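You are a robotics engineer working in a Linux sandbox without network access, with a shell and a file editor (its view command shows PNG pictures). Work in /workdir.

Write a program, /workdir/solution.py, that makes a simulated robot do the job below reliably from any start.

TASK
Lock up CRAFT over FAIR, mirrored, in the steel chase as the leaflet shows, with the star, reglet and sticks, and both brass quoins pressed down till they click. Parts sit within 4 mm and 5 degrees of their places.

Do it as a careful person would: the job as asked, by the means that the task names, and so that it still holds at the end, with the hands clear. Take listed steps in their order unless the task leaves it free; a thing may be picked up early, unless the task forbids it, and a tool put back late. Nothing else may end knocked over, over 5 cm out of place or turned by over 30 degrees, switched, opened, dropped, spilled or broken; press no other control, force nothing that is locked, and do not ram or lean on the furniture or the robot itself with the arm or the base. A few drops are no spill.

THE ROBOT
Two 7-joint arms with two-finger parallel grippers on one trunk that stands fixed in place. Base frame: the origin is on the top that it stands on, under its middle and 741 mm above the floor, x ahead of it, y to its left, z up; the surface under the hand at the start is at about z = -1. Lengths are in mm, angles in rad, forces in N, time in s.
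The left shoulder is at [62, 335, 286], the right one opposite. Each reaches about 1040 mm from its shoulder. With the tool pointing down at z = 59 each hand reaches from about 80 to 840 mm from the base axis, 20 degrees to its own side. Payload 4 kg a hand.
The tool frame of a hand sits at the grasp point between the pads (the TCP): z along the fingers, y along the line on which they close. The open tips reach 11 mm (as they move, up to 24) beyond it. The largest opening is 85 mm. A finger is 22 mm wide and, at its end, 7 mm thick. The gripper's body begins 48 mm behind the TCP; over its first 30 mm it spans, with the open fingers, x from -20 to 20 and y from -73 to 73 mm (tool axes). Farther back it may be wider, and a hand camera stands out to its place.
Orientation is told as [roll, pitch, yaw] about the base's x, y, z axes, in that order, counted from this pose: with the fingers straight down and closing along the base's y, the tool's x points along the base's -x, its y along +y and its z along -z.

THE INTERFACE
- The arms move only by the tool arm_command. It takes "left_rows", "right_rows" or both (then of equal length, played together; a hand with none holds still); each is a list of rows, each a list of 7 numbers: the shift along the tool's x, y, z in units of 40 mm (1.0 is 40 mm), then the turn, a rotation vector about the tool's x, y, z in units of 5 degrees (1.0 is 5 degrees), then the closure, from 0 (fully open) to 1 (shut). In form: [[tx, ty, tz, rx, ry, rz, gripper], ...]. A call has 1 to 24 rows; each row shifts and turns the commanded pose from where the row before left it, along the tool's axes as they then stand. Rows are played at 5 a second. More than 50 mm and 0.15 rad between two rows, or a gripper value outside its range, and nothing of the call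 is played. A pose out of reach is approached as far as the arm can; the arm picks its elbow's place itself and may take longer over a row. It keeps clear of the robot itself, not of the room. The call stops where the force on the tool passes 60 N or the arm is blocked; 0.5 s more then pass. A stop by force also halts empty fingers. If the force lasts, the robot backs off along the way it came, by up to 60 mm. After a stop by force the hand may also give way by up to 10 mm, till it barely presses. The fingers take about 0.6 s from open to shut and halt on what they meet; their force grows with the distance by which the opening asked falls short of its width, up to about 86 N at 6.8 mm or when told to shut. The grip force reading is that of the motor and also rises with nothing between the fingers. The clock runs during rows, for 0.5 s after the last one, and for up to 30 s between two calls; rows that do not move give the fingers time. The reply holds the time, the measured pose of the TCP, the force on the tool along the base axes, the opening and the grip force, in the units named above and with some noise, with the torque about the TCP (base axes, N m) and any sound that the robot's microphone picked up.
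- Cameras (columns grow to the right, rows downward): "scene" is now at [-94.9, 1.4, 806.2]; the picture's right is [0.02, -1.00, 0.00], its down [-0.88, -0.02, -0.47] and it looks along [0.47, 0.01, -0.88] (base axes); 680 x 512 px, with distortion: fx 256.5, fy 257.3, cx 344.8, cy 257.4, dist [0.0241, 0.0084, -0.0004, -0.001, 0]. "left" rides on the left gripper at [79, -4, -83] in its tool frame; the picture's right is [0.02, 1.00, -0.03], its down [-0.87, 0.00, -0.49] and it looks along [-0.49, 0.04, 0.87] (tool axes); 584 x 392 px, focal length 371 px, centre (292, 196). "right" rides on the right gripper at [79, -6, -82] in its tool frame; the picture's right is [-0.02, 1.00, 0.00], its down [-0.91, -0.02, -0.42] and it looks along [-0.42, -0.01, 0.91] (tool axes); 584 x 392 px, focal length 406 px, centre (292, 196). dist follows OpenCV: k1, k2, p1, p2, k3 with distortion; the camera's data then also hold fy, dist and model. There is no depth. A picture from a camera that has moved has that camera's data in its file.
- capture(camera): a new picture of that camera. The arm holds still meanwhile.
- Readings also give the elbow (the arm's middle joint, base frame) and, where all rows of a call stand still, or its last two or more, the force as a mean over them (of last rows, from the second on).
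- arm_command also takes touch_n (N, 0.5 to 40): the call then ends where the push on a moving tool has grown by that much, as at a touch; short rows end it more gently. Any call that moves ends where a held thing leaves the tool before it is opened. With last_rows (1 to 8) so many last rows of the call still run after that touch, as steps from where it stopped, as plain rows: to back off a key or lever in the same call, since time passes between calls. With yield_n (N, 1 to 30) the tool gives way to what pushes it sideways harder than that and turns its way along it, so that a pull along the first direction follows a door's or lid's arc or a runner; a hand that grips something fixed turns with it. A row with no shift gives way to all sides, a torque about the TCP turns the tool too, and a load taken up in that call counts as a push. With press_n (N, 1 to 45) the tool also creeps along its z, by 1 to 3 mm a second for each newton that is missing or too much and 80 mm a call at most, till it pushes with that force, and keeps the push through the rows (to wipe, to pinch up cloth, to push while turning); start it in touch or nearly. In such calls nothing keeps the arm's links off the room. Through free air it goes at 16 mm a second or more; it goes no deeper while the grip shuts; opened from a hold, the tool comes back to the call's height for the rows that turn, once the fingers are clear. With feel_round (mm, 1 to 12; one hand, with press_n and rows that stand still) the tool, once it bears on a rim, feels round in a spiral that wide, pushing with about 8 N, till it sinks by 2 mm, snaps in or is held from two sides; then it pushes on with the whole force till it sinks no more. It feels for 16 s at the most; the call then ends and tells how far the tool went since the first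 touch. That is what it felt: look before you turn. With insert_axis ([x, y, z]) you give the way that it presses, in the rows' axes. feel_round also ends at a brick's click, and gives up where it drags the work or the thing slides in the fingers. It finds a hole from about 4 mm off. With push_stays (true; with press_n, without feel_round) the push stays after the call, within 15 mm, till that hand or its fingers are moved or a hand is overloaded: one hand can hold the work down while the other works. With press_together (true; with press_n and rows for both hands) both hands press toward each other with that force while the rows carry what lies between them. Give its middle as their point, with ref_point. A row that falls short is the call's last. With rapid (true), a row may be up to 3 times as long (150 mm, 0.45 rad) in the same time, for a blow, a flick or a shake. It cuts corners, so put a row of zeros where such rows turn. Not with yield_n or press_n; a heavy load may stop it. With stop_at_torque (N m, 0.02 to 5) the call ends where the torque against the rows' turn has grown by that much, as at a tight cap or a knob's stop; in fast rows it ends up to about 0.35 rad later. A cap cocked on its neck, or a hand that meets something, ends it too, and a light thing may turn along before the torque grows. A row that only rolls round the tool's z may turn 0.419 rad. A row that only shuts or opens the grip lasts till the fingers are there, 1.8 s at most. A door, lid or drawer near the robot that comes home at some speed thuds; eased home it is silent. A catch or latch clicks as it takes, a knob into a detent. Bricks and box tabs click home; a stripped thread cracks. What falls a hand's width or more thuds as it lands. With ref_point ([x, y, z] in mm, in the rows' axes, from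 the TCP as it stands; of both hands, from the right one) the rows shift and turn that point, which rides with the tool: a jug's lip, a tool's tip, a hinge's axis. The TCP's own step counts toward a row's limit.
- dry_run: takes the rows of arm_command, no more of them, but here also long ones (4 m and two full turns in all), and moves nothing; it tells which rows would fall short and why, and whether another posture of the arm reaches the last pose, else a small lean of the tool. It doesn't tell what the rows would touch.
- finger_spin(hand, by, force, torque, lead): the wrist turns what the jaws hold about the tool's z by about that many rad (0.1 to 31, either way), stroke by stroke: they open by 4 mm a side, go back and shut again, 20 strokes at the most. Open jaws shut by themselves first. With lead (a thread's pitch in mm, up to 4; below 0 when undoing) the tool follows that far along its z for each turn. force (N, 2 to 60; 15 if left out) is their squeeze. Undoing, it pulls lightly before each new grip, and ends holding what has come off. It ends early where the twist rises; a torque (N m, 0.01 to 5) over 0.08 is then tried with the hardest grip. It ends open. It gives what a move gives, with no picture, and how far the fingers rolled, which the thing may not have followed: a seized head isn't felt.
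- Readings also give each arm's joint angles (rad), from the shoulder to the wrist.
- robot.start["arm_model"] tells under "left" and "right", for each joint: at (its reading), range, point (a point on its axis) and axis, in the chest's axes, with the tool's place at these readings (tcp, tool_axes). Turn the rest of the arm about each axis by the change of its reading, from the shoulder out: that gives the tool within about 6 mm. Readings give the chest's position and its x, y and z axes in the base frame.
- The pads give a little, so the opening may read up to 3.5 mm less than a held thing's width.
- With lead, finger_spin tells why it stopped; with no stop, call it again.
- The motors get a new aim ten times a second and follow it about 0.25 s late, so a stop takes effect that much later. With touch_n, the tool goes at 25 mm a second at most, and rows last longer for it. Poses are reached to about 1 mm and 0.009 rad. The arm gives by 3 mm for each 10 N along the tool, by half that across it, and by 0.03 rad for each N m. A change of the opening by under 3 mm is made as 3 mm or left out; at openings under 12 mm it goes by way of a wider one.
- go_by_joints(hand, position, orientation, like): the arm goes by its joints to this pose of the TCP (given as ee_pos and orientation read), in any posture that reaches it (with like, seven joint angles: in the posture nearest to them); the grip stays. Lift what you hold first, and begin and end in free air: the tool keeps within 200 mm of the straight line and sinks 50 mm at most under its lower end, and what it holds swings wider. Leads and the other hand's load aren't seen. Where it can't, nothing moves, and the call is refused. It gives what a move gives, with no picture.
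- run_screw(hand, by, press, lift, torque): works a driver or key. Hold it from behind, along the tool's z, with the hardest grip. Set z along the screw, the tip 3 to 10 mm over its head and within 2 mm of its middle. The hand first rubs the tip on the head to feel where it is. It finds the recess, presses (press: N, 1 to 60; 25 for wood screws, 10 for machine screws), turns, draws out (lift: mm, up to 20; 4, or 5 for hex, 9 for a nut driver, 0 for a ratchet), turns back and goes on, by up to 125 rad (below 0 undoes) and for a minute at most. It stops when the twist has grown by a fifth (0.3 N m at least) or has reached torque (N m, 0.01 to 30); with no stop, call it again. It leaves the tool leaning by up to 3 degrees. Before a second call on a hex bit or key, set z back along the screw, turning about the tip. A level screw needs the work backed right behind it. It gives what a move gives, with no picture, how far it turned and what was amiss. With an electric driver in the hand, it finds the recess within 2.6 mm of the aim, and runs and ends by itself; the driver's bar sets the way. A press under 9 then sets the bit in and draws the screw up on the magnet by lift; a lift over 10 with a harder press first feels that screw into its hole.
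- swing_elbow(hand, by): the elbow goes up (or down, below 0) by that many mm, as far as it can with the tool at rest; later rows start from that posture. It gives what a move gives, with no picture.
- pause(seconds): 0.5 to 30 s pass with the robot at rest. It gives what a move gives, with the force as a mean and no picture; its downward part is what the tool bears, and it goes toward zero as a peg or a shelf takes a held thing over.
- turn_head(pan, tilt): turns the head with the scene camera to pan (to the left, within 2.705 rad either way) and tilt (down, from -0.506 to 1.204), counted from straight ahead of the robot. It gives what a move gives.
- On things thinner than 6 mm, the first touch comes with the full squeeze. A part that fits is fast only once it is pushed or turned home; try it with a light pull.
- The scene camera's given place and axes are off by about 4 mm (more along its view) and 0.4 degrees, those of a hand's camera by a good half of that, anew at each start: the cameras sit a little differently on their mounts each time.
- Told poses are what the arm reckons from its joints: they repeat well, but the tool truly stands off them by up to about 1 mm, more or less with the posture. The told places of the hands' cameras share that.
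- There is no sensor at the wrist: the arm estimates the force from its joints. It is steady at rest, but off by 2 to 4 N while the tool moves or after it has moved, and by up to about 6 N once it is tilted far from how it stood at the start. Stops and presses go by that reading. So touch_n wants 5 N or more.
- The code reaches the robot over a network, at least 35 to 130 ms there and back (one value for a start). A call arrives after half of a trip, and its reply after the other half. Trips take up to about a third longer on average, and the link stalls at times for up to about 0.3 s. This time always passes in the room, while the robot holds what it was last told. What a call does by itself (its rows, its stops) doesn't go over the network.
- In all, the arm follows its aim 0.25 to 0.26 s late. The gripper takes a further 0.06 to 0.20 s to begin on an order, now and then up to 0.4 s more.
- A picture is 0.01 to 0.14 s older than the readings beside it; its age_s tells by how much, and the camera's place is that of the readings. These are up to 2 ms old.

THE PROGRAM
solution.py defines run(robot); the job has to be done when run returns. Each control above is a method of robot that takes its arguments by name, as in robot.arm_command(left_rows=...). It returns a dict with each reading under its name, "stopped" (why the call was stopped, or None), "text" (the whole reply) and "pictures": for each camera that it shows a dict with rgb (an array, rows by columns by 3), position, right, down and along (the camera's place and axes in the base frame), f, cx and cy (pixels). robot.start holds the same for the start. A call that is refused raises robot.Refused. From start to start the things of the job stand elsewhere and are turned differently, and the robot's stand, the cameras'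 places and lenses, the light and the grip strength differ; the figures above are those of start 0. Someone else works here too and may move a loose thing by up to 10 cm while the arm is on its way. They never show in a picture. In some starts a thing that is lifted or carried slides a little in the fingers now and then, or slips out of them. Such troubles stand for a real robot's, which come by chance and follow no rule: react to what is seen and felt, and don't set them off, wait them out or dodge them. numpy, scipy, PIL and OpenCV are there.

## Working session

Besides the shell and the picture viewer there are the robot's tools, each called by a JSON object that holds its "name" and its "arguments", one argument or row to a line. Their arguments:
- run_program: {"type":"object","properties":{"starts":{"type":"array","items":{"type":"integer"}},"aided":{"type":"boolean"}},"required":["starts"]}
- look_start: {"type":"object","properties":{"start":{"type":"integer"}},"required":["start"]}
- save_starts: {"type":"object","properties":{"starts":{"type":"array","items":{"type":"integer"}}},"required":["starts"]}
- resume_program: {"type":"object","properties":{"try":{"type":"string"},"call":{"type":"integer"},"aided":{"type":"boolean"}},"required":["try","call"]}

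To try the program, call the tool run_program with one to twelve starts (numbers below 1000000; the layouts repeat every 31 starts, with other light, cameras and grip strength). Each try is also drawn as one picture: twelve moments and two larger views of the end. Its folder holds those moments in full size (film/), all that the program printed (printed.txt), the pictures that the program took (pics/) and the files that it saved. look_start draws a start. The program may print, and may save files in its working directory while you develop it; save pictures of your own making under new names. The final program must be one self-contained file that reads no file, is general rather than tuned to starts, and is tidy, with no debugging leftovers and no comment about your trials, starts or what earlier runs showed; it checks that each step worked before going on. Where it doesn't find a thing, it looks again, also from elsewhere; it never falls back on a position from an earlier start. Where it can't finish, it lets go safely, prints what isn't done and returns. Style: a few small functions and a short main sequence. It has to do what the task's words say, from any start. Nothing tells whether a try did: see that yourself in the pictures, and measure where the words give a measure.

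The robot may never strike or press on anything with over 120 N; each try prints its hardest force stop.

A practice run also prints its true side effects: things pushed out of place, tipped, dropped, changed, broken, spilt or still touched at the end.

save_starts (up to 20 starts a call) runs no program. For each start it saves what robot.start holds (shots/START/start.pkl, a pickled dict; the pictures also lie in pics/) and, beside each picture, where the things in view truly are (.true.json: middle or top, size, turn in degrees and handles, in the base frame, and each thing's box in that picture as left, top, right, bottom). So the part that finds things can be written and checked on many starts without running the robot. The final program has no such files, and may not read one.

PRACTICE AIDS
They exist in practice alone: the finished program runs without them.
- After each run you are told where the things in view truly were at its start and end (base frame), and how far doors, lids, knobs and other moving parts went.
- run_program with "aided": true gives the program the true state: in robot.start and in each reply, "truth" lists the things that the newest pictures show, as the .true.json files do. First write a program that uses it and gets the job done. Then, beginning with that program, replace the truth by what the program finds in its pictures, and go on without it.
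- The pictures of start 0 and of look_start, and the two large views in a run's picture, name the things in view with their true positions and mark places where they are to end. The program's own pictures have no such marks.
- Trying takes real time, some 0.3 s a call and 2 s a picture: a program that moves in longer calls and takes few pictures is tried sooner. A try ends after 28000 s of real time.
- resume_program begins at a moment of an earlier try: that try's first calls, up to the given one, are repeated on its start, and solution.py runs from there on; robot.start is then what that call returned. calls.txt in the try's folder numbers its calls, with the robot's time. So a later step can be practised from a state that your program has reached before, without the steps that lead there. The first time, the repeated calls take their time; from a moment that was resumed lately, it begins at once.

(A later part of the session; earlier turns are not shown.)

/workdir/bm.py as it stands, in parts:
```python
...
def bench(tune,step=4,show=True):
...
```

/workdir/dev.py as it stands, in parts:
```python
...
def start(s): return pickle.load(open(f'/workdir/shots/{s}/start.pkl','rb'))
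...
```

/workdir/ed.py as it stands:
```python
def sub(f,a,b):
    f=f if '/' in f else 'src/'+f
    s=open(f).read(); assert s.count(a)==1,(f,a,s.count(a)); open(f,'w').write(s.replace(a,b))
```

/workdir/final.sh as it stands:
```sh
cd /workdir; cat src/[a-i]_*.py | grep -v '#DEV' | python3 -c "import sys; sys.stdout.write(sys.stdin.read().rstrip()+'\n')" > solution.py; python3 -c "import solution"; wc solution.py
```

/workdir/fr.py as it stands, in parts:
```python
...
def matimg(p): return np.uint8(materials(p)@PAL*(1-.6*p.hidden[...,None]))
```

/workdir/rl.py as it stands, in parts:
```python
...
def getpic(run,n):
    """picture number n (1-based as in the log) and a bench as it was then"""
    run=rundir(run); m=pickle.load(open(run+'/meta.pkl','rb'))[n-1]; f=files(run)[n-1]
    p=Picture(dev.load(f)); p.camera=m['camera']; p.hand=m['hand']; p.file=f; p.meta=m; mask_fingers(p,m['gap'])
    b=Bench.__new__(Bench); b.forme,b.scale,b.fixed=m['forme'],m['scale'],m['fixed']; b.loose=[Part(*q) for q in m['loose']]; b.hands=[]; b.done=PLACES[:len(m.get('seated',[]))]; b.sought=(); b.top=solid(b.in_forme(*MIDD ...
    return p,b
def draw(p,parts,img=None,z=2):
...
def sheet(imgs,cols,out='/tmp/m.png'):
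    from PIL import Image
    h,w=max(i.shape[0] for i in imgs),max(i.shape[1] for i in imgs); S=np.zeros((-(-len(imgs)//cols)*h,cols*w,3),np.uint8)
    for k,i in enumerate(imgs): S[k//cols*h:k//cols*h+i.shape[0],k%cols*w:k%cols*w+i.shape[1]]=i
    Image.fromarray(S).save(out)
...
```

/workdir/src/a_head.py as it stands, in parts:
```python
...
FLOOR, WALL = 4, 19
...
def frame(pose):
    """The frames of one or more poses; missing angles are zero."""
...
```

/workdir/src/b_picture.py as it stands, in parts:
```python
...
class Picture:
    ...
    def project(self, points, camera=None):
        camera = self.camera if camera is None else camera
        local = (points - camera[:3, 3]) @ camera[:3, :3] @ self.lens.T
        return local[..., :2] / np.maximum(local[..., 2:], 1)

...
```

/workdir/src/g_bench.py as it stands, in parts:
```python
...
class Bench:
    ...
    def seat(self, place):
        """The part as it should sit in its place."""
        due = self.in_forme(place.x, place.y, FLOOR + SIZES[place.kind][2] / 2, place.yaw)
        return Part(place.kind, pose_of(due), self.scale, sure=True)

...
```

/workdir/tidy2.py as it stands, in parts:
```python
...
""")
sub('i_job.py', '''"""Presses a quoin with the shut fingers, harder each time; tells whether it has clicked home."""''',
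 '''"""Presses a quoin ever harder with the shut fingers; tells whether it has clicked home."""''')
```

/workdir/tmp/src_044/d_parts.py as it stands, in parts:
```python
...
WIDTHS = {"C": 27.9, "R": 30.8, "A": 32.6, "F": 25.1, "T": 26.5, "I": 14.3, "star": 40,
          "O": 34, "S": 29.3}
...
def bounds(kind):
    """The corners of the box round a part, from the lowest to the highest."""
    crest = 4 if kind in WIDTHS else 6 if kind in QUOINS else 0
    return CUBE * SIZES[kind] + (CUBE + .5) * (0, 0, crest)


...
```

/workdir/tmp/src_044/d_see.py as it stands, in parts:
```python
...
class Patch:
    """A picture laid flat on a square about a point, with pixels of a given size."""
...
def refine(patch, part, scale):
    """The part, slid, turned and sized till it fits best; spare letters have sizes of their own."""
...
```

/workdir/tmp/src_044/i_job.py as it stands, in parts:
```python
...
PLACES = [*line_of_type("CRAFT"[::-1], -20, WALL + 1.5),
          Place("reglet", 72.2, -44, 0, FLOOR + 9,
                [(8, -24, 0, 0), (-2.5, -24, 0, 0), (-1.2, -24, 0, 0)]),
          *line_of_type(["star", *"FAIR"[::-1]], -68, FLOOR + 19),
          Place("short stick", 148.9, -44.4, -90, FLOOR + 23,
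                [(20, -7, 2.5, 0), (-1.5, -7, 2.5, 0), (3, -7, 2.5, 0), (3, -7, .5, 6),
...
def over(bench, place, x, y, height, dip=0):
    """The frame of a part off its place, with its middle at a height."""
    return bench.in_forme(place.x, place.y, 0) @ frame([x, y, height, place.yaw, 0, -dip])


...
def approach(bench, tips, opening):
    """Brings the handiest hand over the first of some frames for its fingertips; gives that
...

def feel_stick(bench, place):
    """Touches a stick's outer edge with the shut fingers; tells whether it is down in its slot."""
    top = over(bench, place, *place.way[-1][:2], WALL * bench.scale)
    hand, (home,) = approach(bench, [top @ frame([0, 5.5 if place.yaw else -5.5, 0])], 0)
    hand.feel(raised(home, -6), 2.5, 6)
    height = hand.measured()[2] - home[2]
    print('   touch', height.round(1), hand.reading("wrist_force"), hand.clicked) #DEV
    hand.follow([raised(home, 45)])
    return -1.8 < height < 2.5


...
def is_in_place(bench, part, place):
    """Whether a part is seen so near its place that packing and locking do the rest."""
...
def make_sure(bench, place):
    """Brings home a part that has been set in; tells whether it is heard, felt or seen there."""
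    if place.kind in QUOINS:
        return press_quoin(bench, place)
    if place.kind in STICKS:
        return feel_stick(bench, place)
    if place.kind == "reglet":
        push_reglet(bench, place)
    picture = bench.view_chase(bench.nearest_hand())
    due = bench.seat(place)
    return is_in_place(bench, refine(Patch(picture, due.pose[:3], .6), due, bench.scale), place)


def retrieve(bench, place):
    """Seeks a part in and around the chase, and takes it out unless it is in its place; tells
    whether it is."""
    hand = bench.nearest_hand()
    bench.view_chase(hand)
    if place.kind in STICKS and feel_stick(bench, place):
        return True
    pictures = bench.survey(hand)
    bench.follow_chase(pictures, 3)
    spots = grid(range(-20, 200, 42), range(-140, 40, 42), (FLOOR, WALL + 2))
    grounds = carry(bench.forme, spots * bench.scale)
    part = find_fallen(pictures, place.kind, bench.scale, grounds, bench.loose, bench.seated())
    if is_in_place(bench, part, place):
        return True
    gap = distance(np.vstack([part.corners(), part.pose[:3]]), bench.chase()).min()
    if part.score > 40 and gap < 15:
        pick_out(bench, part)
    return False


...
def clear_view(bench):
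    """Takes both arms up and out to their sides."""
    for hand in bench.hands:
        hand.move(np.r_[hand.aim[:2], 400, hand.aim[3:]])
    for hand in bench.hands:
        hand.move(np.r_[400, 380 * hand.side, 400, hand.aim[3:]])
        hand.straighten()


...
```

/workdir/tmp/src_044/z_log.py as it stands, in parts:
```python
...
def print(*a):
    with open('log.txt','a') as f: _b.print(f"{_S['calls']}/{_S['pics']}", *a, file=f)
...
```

```bash
cd /workdir && cat src/d_see.py
```

```text
# ---------------------------------------------------------------- seeing parts

def outline_map(image, seen, blur):
    """A map whose sum over a shape is the length of outline along which the image rises inward."""
    slope = np.array(np.gradient(blurred(image, blur) - blurred(image, 3 * blur))) * blur
    slope *= seen / (blurred(filtered(np.hypot(*slope), cv2.MORPH_DILATE, 4 * blur), blur) + .012)
    return np.float32(-np.gradient(slope[0], axis=0) - np.gradient(slope[1], axis=1))


def features(picture):
    """Each pixel's darkness, redness and yellowness: as they are, against the extremes and the
    mean of their surroundings, and by how much they vary nearby."""
    r, g, b = np.moveaxis(np.log(blurred(picture.rgb, .8) + 8), -1, 0)
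    plain, per_mm = np.dstack([4.5 - g, r - g, g - b]), picture.per_mm()
    extremes = ((cv2.MORPH_OPEN, 65), (cv2.MORPH_OPEN, 16), (cv2.MORPH_DILATE, 16),
                (cv2.MORPH_CLOSE, 24), (cv2.MORPH_ERODE, 16))
    contrasts = [plain - filtered(blurred(plain, 1.2), operation, span * per_mm)
                 for operation, span in extremes]
    unrest = 4 * blurred(np.abs(plain - blurred(plain, 2 * per_mm)), 4 * per_mm)
    return np.dstack([plain, *contrasts, blurred(contrasts[0], 5 * per_mm),
                      plain - blurred(plain, 20 * per_mm), unrest])


@lru_cache(6)
def materials(picture):
    """For each pixel, the chances of the materials."""
    hidden = np.tanh(features(picture) @ FIRST_LAYER[:, 1:].T + FIRST_LAYER[:, 0])
    return np.float32(softmax(hidden @ SECOND_LAYER[:, 1:].T + SECOND_LAYER[:, 0], -1))


def warmth(picture):
    """High on the wooden floor, low on the table."""
    return np.log(blurred(picture.rgb, 1) + 12) @ np.float32([1, 0, -1])


def evidence(layers, seen, pixel, blur):
    """For each material, a map whose sum over a shape tells how well such a thing fits there."""
    r, g, b, *chances = layers
    warm = r - b - .3 * g - chances[0]
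    block, bar, ruddy, inky = (outline_map(image, seen, blur) * pixel / 2
                               for image in (warm, warm - chances[2], r - g, .7 * (b - r) - g))
    ground, wood, ink, red, brown, brass = np.float32(chances) * seen * pixel ** 2 / 10
    standing = .3 * (wood + red + brown + brass) - ground
    return {"wood": block + standing + .7 * wood + .3 * ink,
            "red": ruddy + standing + .7 * red - ink,
            "brown": bar + standing + .7 * brown - ink,
            "brass": bar + standing + .7 * brass - ink,
            "ink": inky + 2 * (ink - wood),
            "star": ruddy + 2 * (red - wood)}


class Patch:
    """A picture laid flat on a square about a point, with pixels of a given size."""

    def __init__(self, picture, point, pixel, beside=(), beneath=()):
        half, view = int(150 / pixel), picture.lens @ np.linalg.inv(picture.camera)[:3]
        plane = np.c_[view[:, :2] * pixel, view @ [*point[:2] - half * pixel, point[2], 1]]
        self.view, self.eye, self.pixel = np.linalg.solve(plane, view), picture.camera[:3, 3], pixel

        def flat(layer, border=cv2.BORDER_REPLICATE):
            return cv2.warpPerspective(layer, np.linalg.inv(plane), (2 * half,) * 2,
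                                       borderMode=border)

        seen = np.float32(1 - picture.hidden)
        for part in beside:
            picture.paint(seen, part.corners(), 0)
        self.seen = flat(seen, cv2.BORDER_CONSTANT)
        layers = np.dstack([np.log(blurred(picture.rgb, .5) + 12), materials(picture)])
        blur = max(pixel, .7, view[2] @ [*point, 1] / picture.lens[0, 0]) / pixel
        self.maps = evidence([flat(layer) for layer in cv2.split(layers)], self.seen, pixel, blur)
        explained = np.zeros_like(self.seen)
        for part in sorted(beneath, key=lambda part: part.kind in WIDTHS):
            masks = self.masks(part, 0)
            explained[masks[0][1] > 0] = 0
            explained += sum(mask * self.maps[material] for material, mask in masks)
        for material in ("wood", "red", "brown", "brass"):
            self.maps[material] -= explained

    def masks(self, part, slack):
        """The materials of a part and of its face, each with the pixels that it covers."""
        def flat(points):
            local = points * part.scale @ view[:, :3].T + view[:, 3]
            return np.int32((local[:, :2] / local[:, 2:] - slack) * 16)

        (stuffs, pieces, face), at = shape(part.kind), frame(part.pose)
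        view = self.view @ at
        masks = np.zeros((2, *np.subtract(self.seen.shape, 2 * slack)), np.uint8)
        for piece in pieces:
            cv2.fillConvexPoly(masks[0], cv2.convexHull(flat(piece)), 1, shift=4)
        for layer in face:
            cv2.fillPoly(masks[1], [flat(line) for line in layer], 1, shift=4)
        if (self.eye - at[:3, 3]) @ at[:3, 2] < 0:
            masks[1] &= ~masks[0]
        masks[0] |= masks[1]
        return list(zip(stuffs, masks))

    def scores(self, part, slack):
        """How well outline and colour of a part fit, for each shift by up to slack pixels."""
        total = np.zeros((2 * slack + 1,) * 2)
        for material, mask in self.masks(part, slack):
            x, y, w, h = cv2.boundingRect(mask)
            if w:
                mask = mask[y:y + h, x:x + w]
                window = np.s_[y:y + h + 2 * slack, x:x + w + 2 * slack]
                lines, _ = cv2.findContours(mask, cv2.RETR_LIST, cv2.CHAIN_APPROX_TC89_L1)
                outline = self.pixel * sum(cv2.arcLength(line, True) for line in lines)
                due = .1 * outline / int(mask.sum())
                total += cv2.matchTemplate(self.maps[material][window] - due * self.seen[window],
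                                           np.float32(mask), cv2.TM_CCORR)
        return total


def best_of(*parts):
    return max(parts, key=lambda part: part.score)


def slide(patches, part, slack):
    """The part, slid on its level to where it fits best."""
    scores = np.mean([patch.scores(part, slack) for patch in patches], 0)
    _, score, _, at = cv2.minMaxLoc(scores)
    shift = np.subtract(at, slack) * patches[0].pixel
    return Part(part.kind, part.pose + [*shift, 0, 0, 0, 0], part.scale, score)


def refine(patch, part, scale):
    """The part, slid, turned and sized till it fits best; spare letters have sizes of their own."""
    def varied(turn, size):
        other = slide([patch], Part(part.kind, part.pose + [0, 0, 0, turn, 0, 0], size), 8)
        other.score -= (300 if part.kind in SPARE else 2000) * (size / scale - 1) ** 2
        return other

    part = varied(0, scale)
    for turn, grow in ((4, 0), (0, .05), (2, 0), (0, .03), (1, 0), (0, .015), (.5, 0)):
        if turn or part.kind in WIDTHS:
            part = best_of(part, varied(turn, part.scale + grow), varied(-turn, part.scale - grow))
    return part


def likely_parts(patches, ground, choices, scale):
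    """Rough readings of what rests near a point, the best first; choices are (kind, rest)."""
    rough = []
    for kind, rest in choices:
        yaws, slack = (range(0, 180, 5), 32) if SIZES[kind][0] > 80 else (range(0, 360, 12), 14)
        poses = grid(*zip(ground + (0, 0, resting_height(kind, rest) * scale)), yaws, *zip(rest))
        rough += [best_of(*(slide(patches, Part(kind, pose, scale), slack) for pose in half))
                  for half in np.split(poses, 2)]
    return sorted(rough, key=lambda part: -part.score)


def identify(picture, point, choices, scale, others):
    """The part on the table that best explains the picture near a point."""
    rough = likely_parts([Patch(picture, point, 1.8, others)], point * (1, 1, 0), choices, scale)
    patch = Patch(picture, point, .6, others)
    fine = [refine(patch, part, scale) for part in rough[:22]]
    for part in fine:
        # An upright stick with its shadow can pass for one that lies on its side.
        part.score *= .87 if part.kind in STICKS and not part.is_upright() else 1
    part = best_of(*fine)
    rivals = [other.score for other in fine if part.overlaps(other) and not part.is_like(other)]
    part.second = round(max([0, *rivals])) #DEV
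    part.sure = part.score > 1.04 * max([65, *rivals]) and in_clear_view(picture, part)
    return part


def settle(patches, part, tilt):
    """The part, raised, turned and tilted by steps of that size till it fits several views best."""
    def moved(change):
        at = frame(part.pose[:4]) @ frame([0, 0, *change]) @ frame([0, 0, 0, 0, *part.pose[4:]])
        return slide(patches, replace(part, pose=pose_of(at)), 12)

    stubby = 40 / max(SIZES[part.kind])
    change, _ = climb(lambda changes: np.array([moved(change).score for change in changes]),
                      np.zeros(4), (5, 6 * stubby, tilt, tilt * stubby), 2)
    return moved(change)


def find_fallen(pictures, kind, scale, grounds, beside, beneath):
    """The part of that kind which best explains several pictures, lying anyhow near one of the
    grounds; a level pose is preferred."""
    def patches(point, pixel):
        return [Patch(picture, point, pixel, beside, beneath) for picture in pictures]

    choices = [choice for choice in guises((kind,)) if choice[0] == kind]
    rough = [part for ground in grounds
             for part in likely_parts(patches(ground, 1.8), ground, choices, scale)[:3]]
    level, tilted = [], []
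    for part in sorted(rough, key=lambda part: -part.score)[:6]:
        near = patches(part.pose[:3], .9)
        level.append(settle(near, part, 0))
        tilted.append(settle(near, part, 12))
    print('    fallen', [(p.pose.round().astype(int).tolist(), round(p.score), round(q.score)) for p, q in zip(tilted, level)]) #DEV
    level, tilted = best_of(*level), best_of(*tilted)
    return level if level.score > .96 * tilted.score else tilted


def in_clear_view(picture, part):
    """Whether the part is in view, with the table around it."""
    zones, pixels = np.zeros_like(picture.hidden), picture.project(part.corners(3))
    picture.paint(zones, part.corners(6), 1)
    picture.paint(zones, part.corners(2), 2)
    return ((pixels > 0).all() and (pixels < zones.shape[::-1]).all()
            and picture.hidden[zones == 2].mean() < .08
            and np.median(warmth(picture)[zones == 1]) < .6)


def find_parts(picture, known, choices, scale):
    """What lies in the picture apart from the known parts."""
    per_mm, stands = picture.per_mm(), 1 - materials(picture)[..., 0]
    seen, pixels = 1 - picture.hidden, np.dstack(np.indices(stands.shape)[::-1])
    floor = filtered(warmth(picture) + picture.hidden, cv2.MORPH_OPEN, 70 * per_mm) * seen
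    table = filtered(floor, cv2.MORPH_DILATE, 20 * per_mm) < .6
    near = length(picture.ground(pixels, 0) - picture.camera[:3, 3]) < 650
    marks, found = filtered(stands * seen * table * near, cv2.MORPH_OPEN, 4 * per_mm), []
    for _ in range(20):
        for part in known + found:
            picture.paint(marks, part.corners(6), 0)
        _, most, _, pixel = cv2.minMaxLoc(blurred(marks, 10 * per_mm))
        if most < .2:
            break
        point = picture.ground(np.array(pixel), 10)
        part = identify(picture, point, choices, scale, known + found)
        if length(part.pose[:2] - point[:2]) > 20:
            part = best_of(part, identify(picture, part.pose[:3], choices, scale, known + found))
        if part.score > 45 and not any(map(part.overlaps, known + found)):
            found.append(part)
        else:
            cv2.circle(marks, pixel, int(22 * per_mm), 0, -1)
    return found
```

```bash
cd /workdir && L=runs/047_start453/log.txt; grep "CHECK" $L | cut -c1-120; sed -n 150,177p $L | cut -c1-400; cat > t66.py <<'E'
from fr import *
imgs=[]
for n in (56,59,60):
    p,b=getpic('047_start453',n); due=b.seat(PLACES[8]); q=refine(Patch(p,due.pose[:3],.6),due,b.scale)
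    u=np.int32(p.project(due.pose[:3])*3); w=np.s_[max(0,u[1]-250):u[1]+250,max(0,u[0]-300):u[0]+300]
    imgs+=[cv2.resize(x[w],(600,500)) for x in (draw(p,[q],z=3),cv2.resize(matimg(p),None,fx=3,fy=3))]
sheet(imgs[::2]+imgs[1::2],3)
E
python3 t66.py
```

```text
115/22    CHECK T [-1.12 -0.73  0.   -0.    0.    0.  ] 87
145/26    CHECK F [-4.77 -0.53  0.    3.    0.    0.  ] 137
191/32    CHECK A [-1.58 -2.    0.    2.    0.    0.  ] 100
215/36    CHECK R [-0.53 -0.66  0.    0.5   0.    0.  ] 114
239/40    CHECK C [ 1.33 -1.06  0.   -3.5   0.    0.  ] 127
267/44    CHECK reglet [ 1.26 -0.46  0.   -0.    0.    0.  ] 166
291/48    CHECK star [-0.53 -0.67  0.    0.    0.    0.  ] 153
320/52    CHECK R [-1.06 -1.33  0.    7.5   0.    0.  ] 116
347/56    CHECK I [ 1.29 -5.89  0.    5.5   0.    0.  ] 64
374/63    CHECK I [   2.04   -1.48   -1.25 -174.89    3.      9.  ] 41
399/70    CHECK I [   1.86   -0.68   -1.25 -175.25    3.      9.  ] 44
424/77    CHECK I [   1.59   -0.3    -1.25 -174.99   -3.      9.  ] 39
598/117    CHECK I [   2.46   -2.23   -1.25 -176.67    6.      9.  ] 40
623/124    CHECK I [   1.85   -2.12   -1.25 -175.1     6.      9.  ] 42
648/131    CHECK I [   1.35   -0.56   -1.25 -175.13    3.      6.  ] 41
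674/138    CHECK I [   0.08   -0.86   -2.5  -173.69    0.      0.  ] 42
700/145    CHECK I [   1.69   -2.03    0.   -174.78    6.      9.  ] 38
884/185    CHECK I [   1.79    0.25   -1.25 -178.12   -3.      9.  ] 44
337/55    held [-0.07  0.6  -0.5 ] 1.035 44
337/55    chase [ 1.41 -0.51 -0.17] 0.66
339/55    down 0.8 [0.79 1.   0.4 ]
340/55    slide [ 0.46 -3.07  0.7 ] [-0.4  -1.34  1.03]
341/55    slide [ 2.54 -2.83  1.2 ] [ 0.91 -1.19  0.63]
342/55    slide [ 1.04 -1.19  0.6 ] [-0.08 -0.17  0.63]
347/56    chase [ 0.97  0.5  -0.04] 0.72
347/56    CHECK I [ 1.29 -5.89  0.    5.5   0.    0.  ] 64
347/56 A step has failed: the I is not in its place.
350/56    STRAIGHTEN right [-0.1   0.07  0.61  1.7  -0.04  1.38  0.06]
352/56 I 1 596.1
356/57    chase [-2.25  0.08  0.16] 0.74
361/58    posture left [-0.264, 0.763, -1.145, 1.485, 0.358, 1.593, 2.21] [387.2, 159.1, 245.5]
364/59    posture left [0.119, 0.398, -0.637, 2.136, 0.15, 0.541, 0.714] [329.1, 76.0, 135.6]
374/63    chase [ 1.2  -0.85 -0.12] 0.63
374/63     fallen [([308, 47, 12, 88, 3, 9], 41, 36), ([308, 47, 12, -92, -3, -9], 41, 36), ([309, 48, 12, 87, 0, 6], 41, 36), ([309, 48, 12, -93, 0, -6], 41, 36), ([308, 47, 12, 87, 9, 9], 40, 35), ([308, 47, 12, -93, -9, -9], 40, 35)]
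374/63    CHECK I [   2.04   -1.48   -1.25 -174.89    3.      9.  ] 41
374/63    pick out 0
374/63 A step has failed: the I cannot be taken out of the chase.
377/63 I 2 651.0
381/64    chase [-0.79  0.78  0.12] 0.72
383/64    posture left [0.531, 0.682, -1.018, 1.388, 0.576, 1.386, 1.553] [289.5, -104.5, 252.0]
389/66    posture left [0.367, 0.499, -0.611, 1.923, 0.377, 0.838, 0.358] [330.5, 46.1, 138.5]
399/70    chase [-0.23 -0.27  0.24] 0.54
399/70     fallen [([309, 47, 12, 88, 3, 9], 44, 42), ([309, 47, 12, -92, -3, -9], 44, 42), ([309, 47, 12, 88, 3, 9], 44, 39), ([309, 47, 12, -92, -3, -9], 44, 39), ([305, 53, 9, 101, 21, -12], 32, 36), ([305, 53, 9, -80, -21, 12], 32, 36)]
399/70    CHECK I [   1.86   -0.68   -1.25 -175.25    3.      9.  ] 44
399/70    pick out 0
399/70 A step has failed: the I cannot be taken out of the chase.
```

View /tmp/m.png

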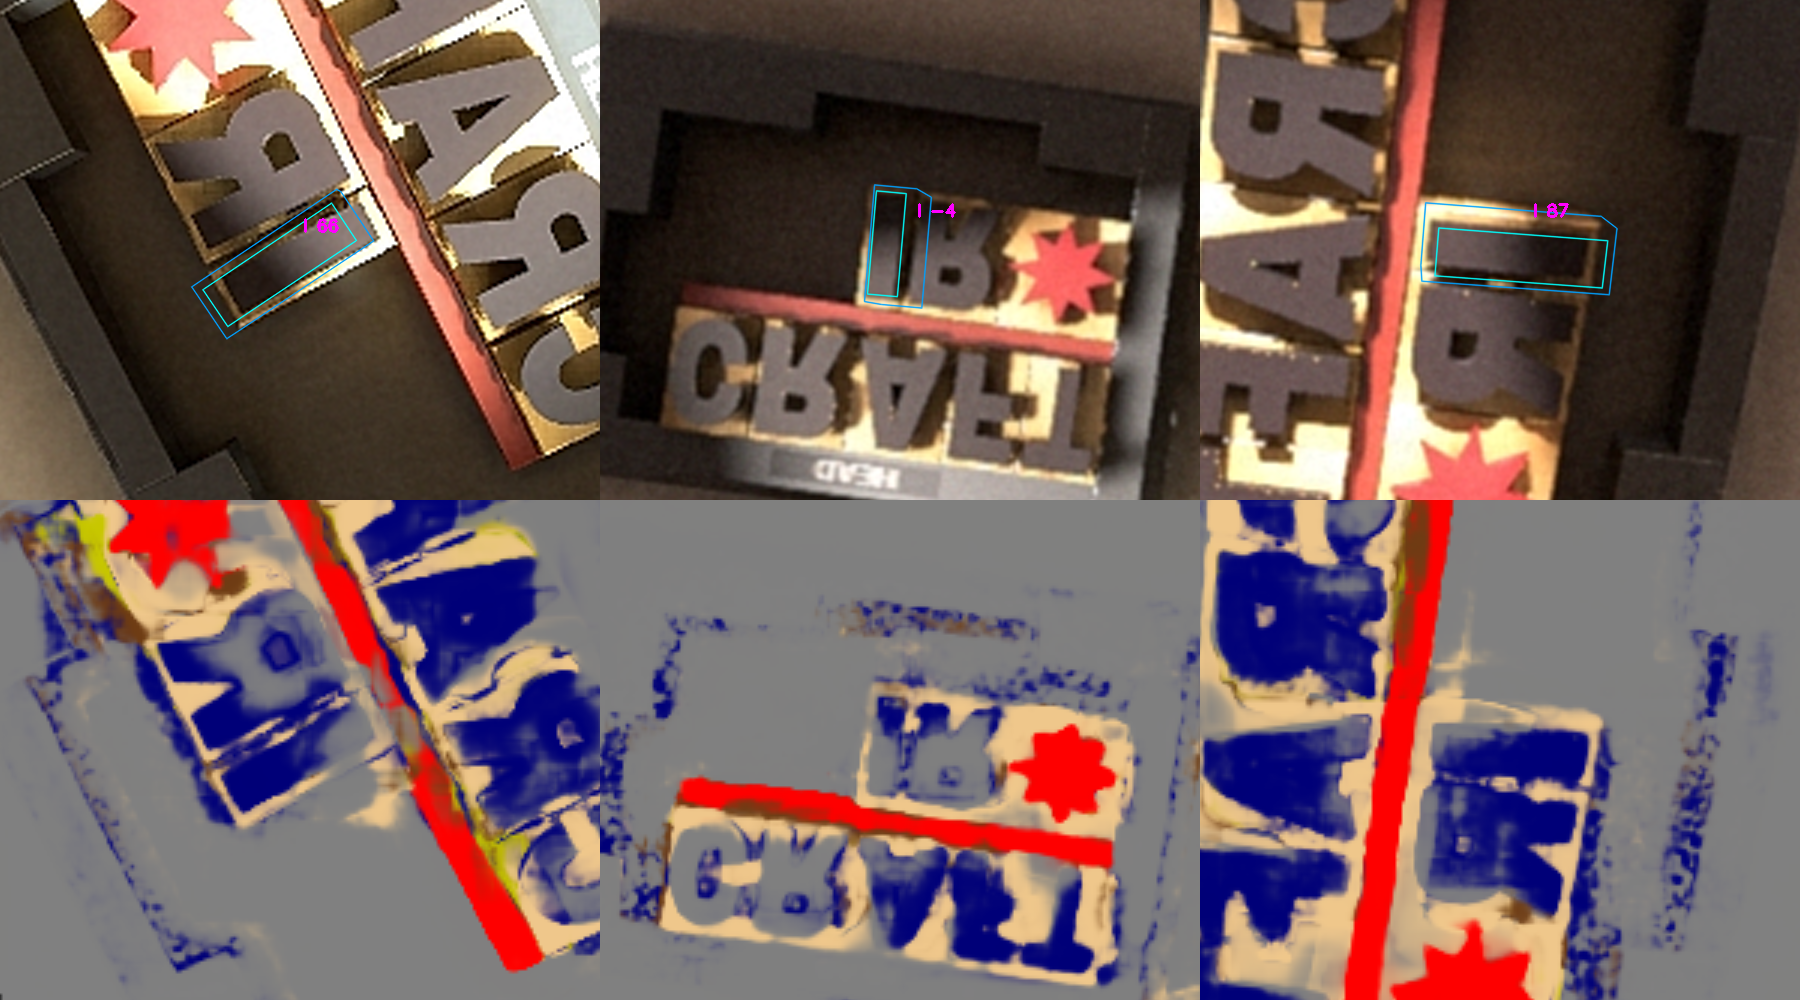

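```bash
cd /workdir && grep -h -A1 "fallen" runs/0[2-4]*/log.txt | grep CHECK | awk '{$1="";print}' | sort | cut -c1-90 | grep -v "quoin\|stick" | head -60; cat pix2.py tr3.py aug.py ev2.py; python3 - <<'E'
import dev,os,numpy as np
A=[]
for s in os.listdir('shots'):
    d=dev.start(s); p=d['pictures']['scene']; A.append([*d['head pan, tilt'],p['f'],*p['position'],p['along'][2]])
print(np.percentile(A,[0,5,50,95,100],axis=0).T.round(2))
E
```

```text
 CHECK F [ 49.89 60.75 -1.86 -96.07 0. -180. ] 101
 CHECK I [ 0.08 -0.86 -2.5 -173.69 0. 0. ] 42
 CHECK I [ 1.35 -0.56 -1.25 -175.13 3. 6. ] 41
 CHECK I [ 1.59 -0.3 -1.25 -174.99 -3. 9. ] 39
 CHECK I [ 1.69 -2.03 0. -174.78 6. 9. ] 38
 CHECK I [ 1.79 0.25 -1.25 -178.12 -3. 9. ] 44
 CHECK I [ 1.85 -2.12 -1.25 -175.1 6. 9. ] 42
 CHECK I [ 1.86 -0.68 -1.25 -175.25 3. 9. ] 44
 CHECK I [ 132.1 -37.57 -5. -131.72 0. 0. ] 93
 CHECK I [ 146.4 -19.45 -4.49 -146.65 0. -3. ] 57
 CHECK I [ 2.04 -1.48 -1.25 -174.89 3. 9. ] 41
 CHECK I [ 2.46 -2.23 -1.25 -176.67 6. 9. ] 40
 CHECK R [-118.62 -67.92 25.69 -50.24 50.25 -60.96] 13
 CHECK star [ 197.69 -109.53 4.67 -3.67 12. 78. ] 1
from aug import *
from pix import labels
def allfeat(picture):
    r, g, b = np.moveaxis(np.log(blurred(picture.rgb, .8) + 8), -1, 0); k=picture.per_mm()
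    plain = np.dstack([4.5 - g, r - g, g - b]); s=blurred(plain,1.2)
    wide, narrow = (plain - filtered(s, cv2.MORPH_OPEN, span * k) for span in (65, 16))
    w=np.float32(ramp(picture.rgb.max(2),225,190))[...,None]*np.float32(ramp(picture.rgb.max(2),40,70))[...,None]*np.float32(ramp(plain[...,1]+plain[...,2],.8,.5))[...,None]+1e-3
    small=lambda a,sg:cv2.resize(blurred(cv2.resize(a,None,fx=.125,fy=.125,interpolation=cv2.INTER_AREA),sg/8),a.shape[1::-1]).reshape(a.shape)
    return np.dstack([plain, wide, narrow, blurred(wide, 5 * k),                       # 0 1 2 3
        plain-np.median(plain[::4,::4],(0,1)),                                        # 4
        plain-filtered(s,cv2.MORPH_DILATE,16*k),                                      # 5
        plain-filtered(s,cv2.MORPH_CLOSE,24*k),                                       # 6
        plain-small(plain*w,40*k)/small(w,40*k),                                      # 7
        plain-filtered(s,cv2.MORPH_ERODE,16*k),                                       # 8
        plain-small(plain,20*k),                                                      # 9
        blurred(np.abs(plain-blurred(plain,2*k)),4*k)*4])                             # 10
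def work(a):
    n,(e,mode)=a; rng=np.random.default_rng(n); p=load(e,True); lab=labels(p,dict(e,sun=1) if mode==3 else e)
    if mode==3: sun_aug(p,e,rng)
    if mode: camera_aug(p,rng)
    F=allfeat(p); out=[np.zeros((0,F.shape[2]+3))]
    for c in range(9):
        f=F[lab==c]
        if len(f): f=f[rng.permutation(len(f))[:int(len(f)**.5*[3,4,4,4,4,4,1,1,6][c]*.4)]]; out.append(np.c_[f,np.tile([c*(c<6),e['start'],mode if mode else 1 if 'seated' in e else 2 if 'sun' in e else 0],(len(f),1))])
    return np.float32(np.vstack(out))
if __name__=='__main__':
    cv2.setNumThreads(1)
    with Pool(2) as pool: X=np.vstack(pool.map(work,list(enumerate([(e,0) for e in OLD]+[(e,3) for e in OLD if 'seated' not in e and e['start'] not in(10,28,33,108,127,135,184,190,194,103,260,264,276,290,295)]+[(e,1) for e in OLD if 'seated' in e]+[(e,m) for e in SUN if e['parts'] for m in(0,4)])),8))
    np.save('tmp/X2.npy',X); print(X.shape,np.bincount(X[:,-3].astype(int)),np.bincount(X[:,-1].astype(int)))
from tr2 import *
import textwrap
F=X[:,cols([0,1,2,5,6,8,3,9,10])]
def loss(P):
    L=-np.log(prob(P,F)[np.arange(len(y)),y]+.01); return [round(float(np.average(L,weights=w)),4)]+[round(float(np.average(L[g==k],weights=w[g==k])),3) for k in range(5)]
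def fit(seed):
    P=train(F,y,w,40,40000,seed,1e-4); Q=[np.round(p,1) for p in P]; print(loss(P),loss(Q),flush=True); return loss(Q)[0],Q
with Pool(2) as p: P=min(p.map(fit,range(6)),key=lambda r:r[0])[1]
txt=lambda W,b:textwrap.fill(' '.join(map(str,np.round(np.c_[b,W.T]*10).astype(int).ravel())),100,initial_indent='    ',subsequent_indent='    ',break_on_hyphens=False)
open('src/d_q_net.py','w').write(f'''# The weights of a small net that tells from a pixel's features whether it shows ground, wood,
# ink, red, brown or brass; each unit's row begins with its bias.
FIRST_LAYER = np.float32("""
{txt(P[0],P[1])}
    """.split()).reshape(40, -1) / 10
SECOND_LAYER = np.float32("""
{txt(P[2],P[3])}
    """.split()).reshape(6, -1) / 10


''')
from ev import *
from scipy.spatial import ConvexHull
def camera_aug(p,rng):
    x=p.rgb/255; m=x.mean(2,keepdims=True); x=np.clip(m+(x-m)*np.exp(rng.normal(0,.15)),0,1)**np.exp(rng.normal(0,.15))*np.exp(rng.normal(0,.05,3)+rng.normal(-.02,.06))
    p.rgb=np.float32(np.clip(x*255,0,255))
def sun_aug(p,e,rng):
    el,az=np.radians(rng.uniform(14,45)),rng.uniform(0,6.3); s=np.array([np.cos(el)*np.cos(az),np.cos(el)*np.sin(az),np.sin(el)])
    lit=np.full(p.hidden.shape,50,np.uint8); P=lambda x:np.int32(p.project(x)*16); drop=lambda x,z:x-s*(x[:,2:]-z)/s[2]
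    fill=lambda x,v:cv2.fillConvexPoly(lit,cv2.convexHull(P(x)),int(v),shift=4); body=np.zeros_like(lit); ink=np.zeros_like(lit)
    parts=[Part(q['kind'],q['pose'],q['k']) for q in e['parts']]
    for q in parts: fill(np.r_[drop(q.corners(),0),q.corners()*(1,1,0)],0)
    for q in parts:
        at=frame(q.pose)*[q.scale,q.scale,q.scale,1]; _,pieces,face=shape(q.kind)
        for pc in pieces[::1 if q.is_upright() else -1]:
            x=carry(at,pc); h=ConvexHull(x); cv2.fillConvexPoly(body,cv2.convexHull(P(x)),1,shift=4)
            for tri,eq in zip(h.simplices,h.equations):
                if eq[:3]@p.camera[:3,3]+eq[3]>0: fill(x[tri],min(255,50*max(0,eq[:3]@s)/s[2]))
        if face and q.is_upright():
            top=[carry(at,l) for l in face[1]]; z=top[0][0,2]-4*q.scale
            for a in np.linspace(0,1,5): cv2.fillPoly(lit,[P(drop(x-(0,0,4*q.scale*a),z)) for x in top],0,shift=4); cv2.fillPoly(lit,[P(x-(0,0,4*a)) for x in top],15,shift=4)
            cv2.fillPoly(lit,[P(x) for x in top],50,shift=4); cv2.fillPoly(ink,[P(x) for x in top],1,shift=4)
    n=cv2.resize(np.float32(rng.normal(.7,1,(3,4))),lit.shape[::-1],interpolation=cv2.INTER_CUBIC); patch=ramp(n,0,rng.uniform(.03,.3))
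    L=(blurred(np.float32(lit)/50,rng.uniform(.6,1.1))*patch)[...,None]; g=np.exp(rng.uniform(.6,2.6)); warm=rng.uniform(-.1,.45); col=np.exp(warm*np.array([.6,0,-1]))
    x=(p.rgb/255)**2.2; sheen=blurred(np.float32((body|ink)*(lit==50)),.8)[...,None]*np.median(x)*rng.uniform(0,1)**3*.15
    x=(x*(1+g*L*col)+sheen*g*L*col)/(1+g*patch.mean()*col)**rng.uniform(.25,.9)
    k=rng.uniform(1.5,4); x=np.clip(1.05*x/(1+x**k)**(1/k),0,1)
    p.rgb=np.float32(x**(1/2.2)*255+rng.normal(0,1,x.shape))
if __name__=='__main__':
    rng=np.random.default_rng(1); I=[]; C=[e for e in OLD if 'seated' not in e and len(e['parts'])>1 and e['cal']]
    for i in rng.permutation(len(C))[:12]:
        p=load(C[i],True); sun_aug(p,C[i],rng); camera_aug(p,rng); I.append(draw(p,[],z=.7))
    sheet(I,4)
from tr2 import *
import ev, rl, pix2
groups,H=eval(sys.argv[2]); F=X[:,cols(groups)]
def fit(f):
    m=held(f) if f<3 else np.zeros(len(y),bool); P=train(F[~m],y[~m],w[~m],H,20000,0,1e-4); return np.float32(np.c_[P[1],P[0].T]),np.float32(np.c_[P[3],P[2].T])
with Pool(2) as p: N=p.map(fit,range(4))
ev.NETS.update({s:N[f] for f in range(3) for s in FOLDS[f]}); ev.NETS[None]=N[3]
import pickle; pickle.dump((groups,ev.NETS),open(f'tmp/nets_{sys.argv[1]}.pkl','wb'))
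rl.features=lambda p:pix2.allfeat(p)[...,cols(groups)]
ev.evaluate(sys.argv[1])
[[-3.6000e-01 -2.2000e-01  6.0000e-02  2.7000e-01  3.6000e-01]
 [ 9.2000e-01  1.0200e+00  1.1200e+00  1.2000e+00  1.2000e+00]
 [ 2.4410e+02  2.5452e+02  3.0305e+02  3.5192e+02  3.7610e+02]
 [-1.0730e+02 -1.0450e+02 -9.8200e+01 -9.1380e+01 -8.5100e+01]
 [-2.2500e+01 -1.4210e+01  4.1000e+00  1.6540e+01  2.1000e+01]
 [ 7.9880e+02  7.9880e+02  8.0345e+02  8.0990e+02  8.1750e+02]
 [-9.3000e-01 -9.3000e-01 -9.0000e-01 -8.5000e-01 -7.9000e-01]]
```

```bash
cd /workdir && python3 - <<'E'
from ed import sub
sub('i_job.py','''def feel_stick(bench, place):
    """Touches a stick's outer edge with the shut fingers; tells whether it is down in its slot."""
    top = over(bench, place, *place.way[-1][:2], WALL * bench.scale)
    hand, (home,) = approach(bench, [top @ frame([0, 5.5 if place.yaw else -5.5, 0])], 0)
''','''def feel_top(bench, place):
    """Touches a block's face or a stick's outer edge with the shut fingers; tells whether it
    stands as high as it should."""
    height = (FLOOR + np.ptp(bounds(place.kind)[:, 2])) * bench.scale
    top = over(bench, place, *place.way[-1][:2], height)
    aside = [3, 0, 0, 90] if place.kind in WIDTHS else [0, 5.5 if place.yaw else -5.5, 0]
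    hand, (home,) = approach(bench, [top @ frame(aside)], 0)
''')
sub('i_job.py','        return feel_stick(bench, place)','        return feel_top(bench, place)')
sub('i_job.py','STICKS and feel_stick(bench','STICKS and feel_top(bench')
sub('i_job.py','''    if is_in_place(bench, part, place):
        return True
''','''    unclear = part.score < 60 and place.kind in WIDTHS
    if is_in_place(bench, part, place) or unclear and feel_top(bench, place):
        return True
''')
sub('i_job.py','''    """Takes both arms up and out to their sides."""
''','''    """Turns the head to the table, and takes both arms up and out to their sides."""
    bench.robot.turn_head(pan=0, tilt=1)
''')
E
cat > tmp/z_c.py <<'E'
_ms=make_sure
def make_sure(bench,place):
    if place.kind in WIDTHS: print('  FEEL',feel_top(bench,place))
    return _ms(bench,place) and place.kind!='I'
E
sh build.sh tmp/z_c.py
```

```text
(no output)
```

{"name": "run_program", "arguments": {
  "starts": [453,2]
}}

```text
start 453: the program ran to its end; ended at 1502 s after 862 calls; force stops 0; side effects: none; picture: runs/048_start453/film.png
truly, at the start (base frame, mm): letter c type block middle [312.0, -413.0, 7.0], turned -152.0 degrees; letter r type block middle [388.0, 190.0, 7.0], turned -105.0 degrees; letter a type block middle [255.0, 397.0, 7.0], turned -172.0 degrees; letter f type block middle [257.0, -193.0, 7.0], turned 5.0 degrees; letter t type block middle [359.0, -204.0, 7.0], turned 126.0 degrees; letter f type block middle [494.0, -330.0, 7.0], turned -40.0 degrees; letter a type block middle [176.0, 419.0, 7.0], turned -85.0 degrees; letter i type block middle [500.0, -440.0, 7.0], turned 63.0 degrees; letter r type block middle [437.0, 381.0, 7.0], turned -136.0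 degrees; star type block middle [307.0, 211.0, 7.0], turned -87.0 degrees; thin red reglet middle [272.0, 331.0, 3.0], turned 173.0 degrees; short spacing stick middle [281.0, -301.0, 3.0], turned 70.0 degrees; long spacing stick middle [428.0, -49.0, 3.0], turned -96.0 degrees; short quoin middle [167.0, -162.0, 3.0], turned -18.0 degrees; long quoin middle [102.0, 124.0, 3.0], turned 131.0 degrees; letter s type block middle [472.0, -239.0, 17.0], turned -123.0 degrees
truly, at the end (base frame, mm): letter c type block middle [351.0, -5.0, 10.0], turned -97.0 degrees; letter r type block middle [355.0, 25.0, 10.0], turned -97.0 degrees; letter a type block middle [359.0, 56.0, 10.0], turned -97.0 degrees; letter f type block middle [363.0, 85.0, 10.0], turned -97.0 degrees; letter t type block middle [366.0, 111.0, 10.0], turned -97.0 degrees; letter f type block middle [303.0, 0.0, 10.0], turned -97.0 degrees; letter a type block middle [307.0, 29.0, 10.0], turned -97.0 degrees; letter i type block middle [310.0, 52.0, 10.0], turned 83.0 degrees; letter r type block middle [313.0, 75.0, 10.0], turned -97.0 degrees; star type block middle [318.0, 110.0, 10.0], turned -97.0 degrees; thin red reglet middle [335.0, 55.0, 7.0], turned -97.0 degrees; short spacing stick middle [324.0, -23.0, 7.0], turned 171.0 degrees; long spacing stick middle [283.0, 54.0, 7.0], turned -97.0 degrees; short quoin middle [322.0, -37.0, 10.0], turned -99.0 degrees; long quoin middle [269.0, 63.0, 10.0], turned 83.0 degrees; letter o type block middle [403.0, 324.0, 7.0], turned -43.0 degrees

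start 2: the program ran to its end; ended at 1014 s after 653 calls; force stops 0; side effects: none; picture: runs/048_start2/film.png
truly, at the start (base frame, mm): letter c type block middle [463.0, -8.0, 10.0], turned -123.0 degrees; letter r type block middle [476.0, -470.0, 10.0], turned -4.0 degrees; letter a type block middle [359.0, 45.0, 10.0], turned -134.0 degrees; letter f type block middle [211.0, -255.0, 10.0], turned -67.0 degrees; letter t type block middle [172.0, -448.0, 10.0], turned 162.0 degrees; letter f type block middle [524.0, -276.0, 10.0], turned 4.0 degrees; letter a type block middle [107.0, 214.0, 10.0], turned 22.0 degrees; letter i type block middle [428.0, -531.0, 10.0], turned 134.0 degrees; letter r type block middle [399.0, -413.0, 10.0], turned 135.0 degrees; star type block middle [254.0, 71.0, 10.0], turned -172.0 degrees; thin red reglet middle [425.0, 179.0, 6.0], turned -172.0 degrees; short spacing stick middle [292.0, -437.0, 6.0], turned -128.0 degrees; long spacing stick middle [475.0, -166.0, 6.0], turned -96.0 degrees; short quoin middle [147.0, -148.0, 6.0], turned 168.0 degrees; long quoin middle [375.0, 240.0, 6.0], turned 93.0 degrees; letter o type block middle [432.0, 65.0, 9.0], turned -49.0 degrees
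truly, at the end (base frame, mm): letter c type block middle [386.0, -221.0, 14.0], turned -84.0 degrees; letter r type block middle [322.0, -144.0, 14.0], turned -84.0 degrees; letter a type block middle [378.0, -151.0, 14.0], turned -84.0 degrees; letter f type block middle [374.0, -119.0, 14.0], turned -84.0 degrees; letter t type block middle [371.0, -90.0, 14.0], turned -84.0 degrees; letter f type block middle [331.0, -228.0, 14.0], turned -84.0 degrees; letter a type block middle [328.0, -196.0, 14.0], turned -84.0 degrees; letter i type block middle [325.0, -169.0, 14.0], turned 96.0 degrees; letter r type block middle [382.0, -187.0, 14.0], turned -84.0 degrees; star type block middle [317.0, -103.0, 14.0], turned -174.0 degrees; thin red reglet middle [351.0, -159.0, 10.0], turned -84.0 degrees; short spacing stick middle [361.0, -248.0, 10.0], turned -173.0 degrees; long spacing stick middle [294.0, -173.0, 10.0], turned -83.0 degrees; short quoin middle [362.0, -265.0, 14.0], turned 96.0 degrees; long quoin middle [277.0, -168.0, 14.0], turned -84.0 degrees; letter s type block middle [468.0, -377.0, 9.0], turned -97.0 degrees
```

```bash
cd /workdir && sh final.sh; for s in 453 2; do grep "fixtures\|failed\|Not done\|locked\|CHECK\|   touch\|press \|END" runs/048_start$s/log.txt | cut -c1-150; grep -c STRAIGHTEN runs/048_start$s/log.txt; done
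```

```text
 1695 11281 82847 solution.py
10/0 fixtures [309.5   39.5   -4.    84.     0.96] 0.7499871253967283 500.7308679160312 71.31090570124225 273.25 0.8962500000000001 0.5489553110543129
111/20    touch 0.1 [-0.1  0.1  0.9] False
115/21    CHECK T [-1.5 -2.6  0.  -0.   0.   0. ] 70
134/23 A step has failed: the F has left the fingers.
164/31    CHECK F [ 6.55 -5.42 -2.68  0.47  6.   45.  ] 97
210/36    touch -0.0 [0.4 0.4 0. ] False
214/37    CHECK F [ 0.81 -1.72  0.    1.    0.    0.  ] 110
255/42    touch -0.3 [0.3 0.7 0.6] False
259/43    CHECK A [-1.64 -1.41  0.    4.    0.    0.  ] 112
284/46    touch -0.1 [-0.1  0.2  0.6] False
288/47    CHECK R [-0.53 -0.67  0.    1.    0.    0.  ] 128
301/49 A step has failed: the C has left the fingers.
329/57    CHECK C [ -92.37  -21.19   -1.43  -93.72   83.34 -115.86] -15
332/57    touch -6.2 [-0.7  0.6  0.9] False
366/61    touch -0.1 [ 0.4 -0.3  1.9] False
370/62    CHECK C [ 0.6   0.07  0.   -4.    0.    0.  ] 115
398/66    CHECK reglet [ 1.26 -0.45  0.    0.    0.    0.  ] 170
423/69    touch -0.1 [0.5 0.4 0.4] False
427/70    CHECK star [ 0.6   0.07  0.   -0.5   0.    0.  ] 210
455/73    touch -0.3 [0.7 0.8 7.8] False
459/74    CHECK R [1.12 0.74 0.   2.   0.   0.  ] 86
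475/76 A step has failed: the I has left the fingers.
510/81    touch -0.2 [ 0.7 -0.6  1.4] False
514/82    CHECK I [ 0.22 -1.79  0.    6.    0.    0.  ] 104
514/82 A step has failed: the I is not in its place.
540/89    CHECK I [   0.82   -1.3    -1.25 -178.03    0.      6.  ] 39
544/89    touch -0.3 [-0.3  1.   2.1] False
587/94    touch -0.5 [-0.1  0.5  1.2] False
591/95    CHECK A [ 1.93 -0.98  0.   -0.    0.    0.  ] 166
621/98    touch -0.2 [0.8 0.4 1.7] False
625/99    CHECK F [ 3.26 -2.03  0.    0.    0.    0.  ] 163
656/102    touch -0.3 [-0.8  0.4  2.2] False
685/105    touch -0.4 [0.6 1.  0.3] False
730/110    touch 1.0 [-0.2  0.5  0.9] False
731/110    press 0.9 [-3.4 -1.9 19.2] False
732/110    press -0.4 [-5.1 -5.8 33.1] True
756/112 A step has failed: the long quoin has left the fingers.
784/120    CHECK long quoin [ 155.59    1.36   -2.5  -145.49    0.      0.  ] 30
855/127    touch 1.2 [ 0.8 -0.1  2.1] False
856/127    press 0.9 [-1.5 -5.1 21.1] False
857/127    press -0.3 [-2.7 -7.4 32.4] True
858/127 The forme is locked up: both quoins have clicked.
862/127 END 1504 272
7
10/0 fixtures [ 339.5  -167.5    -4.     96.75    1.13] 0.9566861391067505 551.0549971504763 -125.60502944559892 275.75 0.9450000000000002 0.499687055
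120/21    touch 0.0 [-1.5  0.4  0.3] False
124/22    CHECK T [ 1.19 -0.14  0.    1.    0.    0.  ] 281
150/25    touch -0.3 [-0.1  1.8  1.3] False
154/26    CHECK F [ 1.19 -0.13  0.   -0.    0.    0.  ] 262
179/29    touch -0.4 [-1.   0.9  1.8] False
183/30    CHECK A [0.07 0.6  0.   0.   0.   0.  ] 370
213/33    touch -0.3 [ 0.3 -1.7 -1.3] False
217/34    CHECK R [-0.53  0.66  0.    1.    0.    0.  ] 364
242/37    touch -0.0 [ 1.8 -1.1 -0.7] False
246/38    CHECK C [ 2.45  0.33  0.   -0.    0.    0.  ] 307
274/42    CHECK reglet [-0.07 -0.6   0.    0.    0.    0.  ] 225
299/45    touch -0.3 [ 2.  -1.4 -2.4] False
303/46    CHECK star [-0.07 -0.6   0.    0.    0.    0.  ] 415
328/49    touch -0.1 [ 0.3 -1.  -0.1] False
332/50    CHECK R [0. 0. 0. 0. 0. 0.] 382
357/53    touch -0.3 [ 1.2 -1.6  1. ] False
361/54    CHECK I [-0.2  -1.79  0.    0.    0.    0.  ] 171
361/54 A step has failed: the I is not in its place.
386/61    CHECK I [   0.44   -1.62   -1.25 -178.91    0.      0.  ] 123
428/66    touch -0.2 [ 0.8 -0.1  0.9] False
432/67    CHECK A [ 0.39 -1.86  0.   -0.5   0.    0.  ] 334
473/72    touch -0.2 [ 2.1 -1.6 -1.1] False
477/73    CHECK F [ 0.39 -1.86  0.   -1.    0.    0.  ] 249
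504/76    touch -0.1 [ 1.8 -1.1 -0.6] False
533/79    touch -0.3 [ 1.3 -0.8  0.2] False
580/84    touch -0.4 [-2.3  2.2  5.1] True
643/90    touch -0.2 [ 1.  -1.2  1.5] True
644/90 The forme is locked up: both quoins have clicked.
649/90 END 995 125
4
```

```bash
cd /workdir && sh final.sh && python3 lint.py; cp -r src tmp/src_049; cp solution.py tmp/solution_049.py
```

```text
 1695 11281 82847 solution.py
attrs never read set()
long [] triple blank False
['            print(f"A step has failed: {trouble}.")', '        print("The forme is locked up: both quoins have clicked.")', '        print(f"Not done, since {trouble}. Not in place: {missing}.")']
[(22, 'set_in'), (23, '__init__'), (23, 'find_parts'), (23, 'search'), (24, 'calibrate'), (24, 'fit_chase'), (25, 'locate'), (32, 'route')]
```

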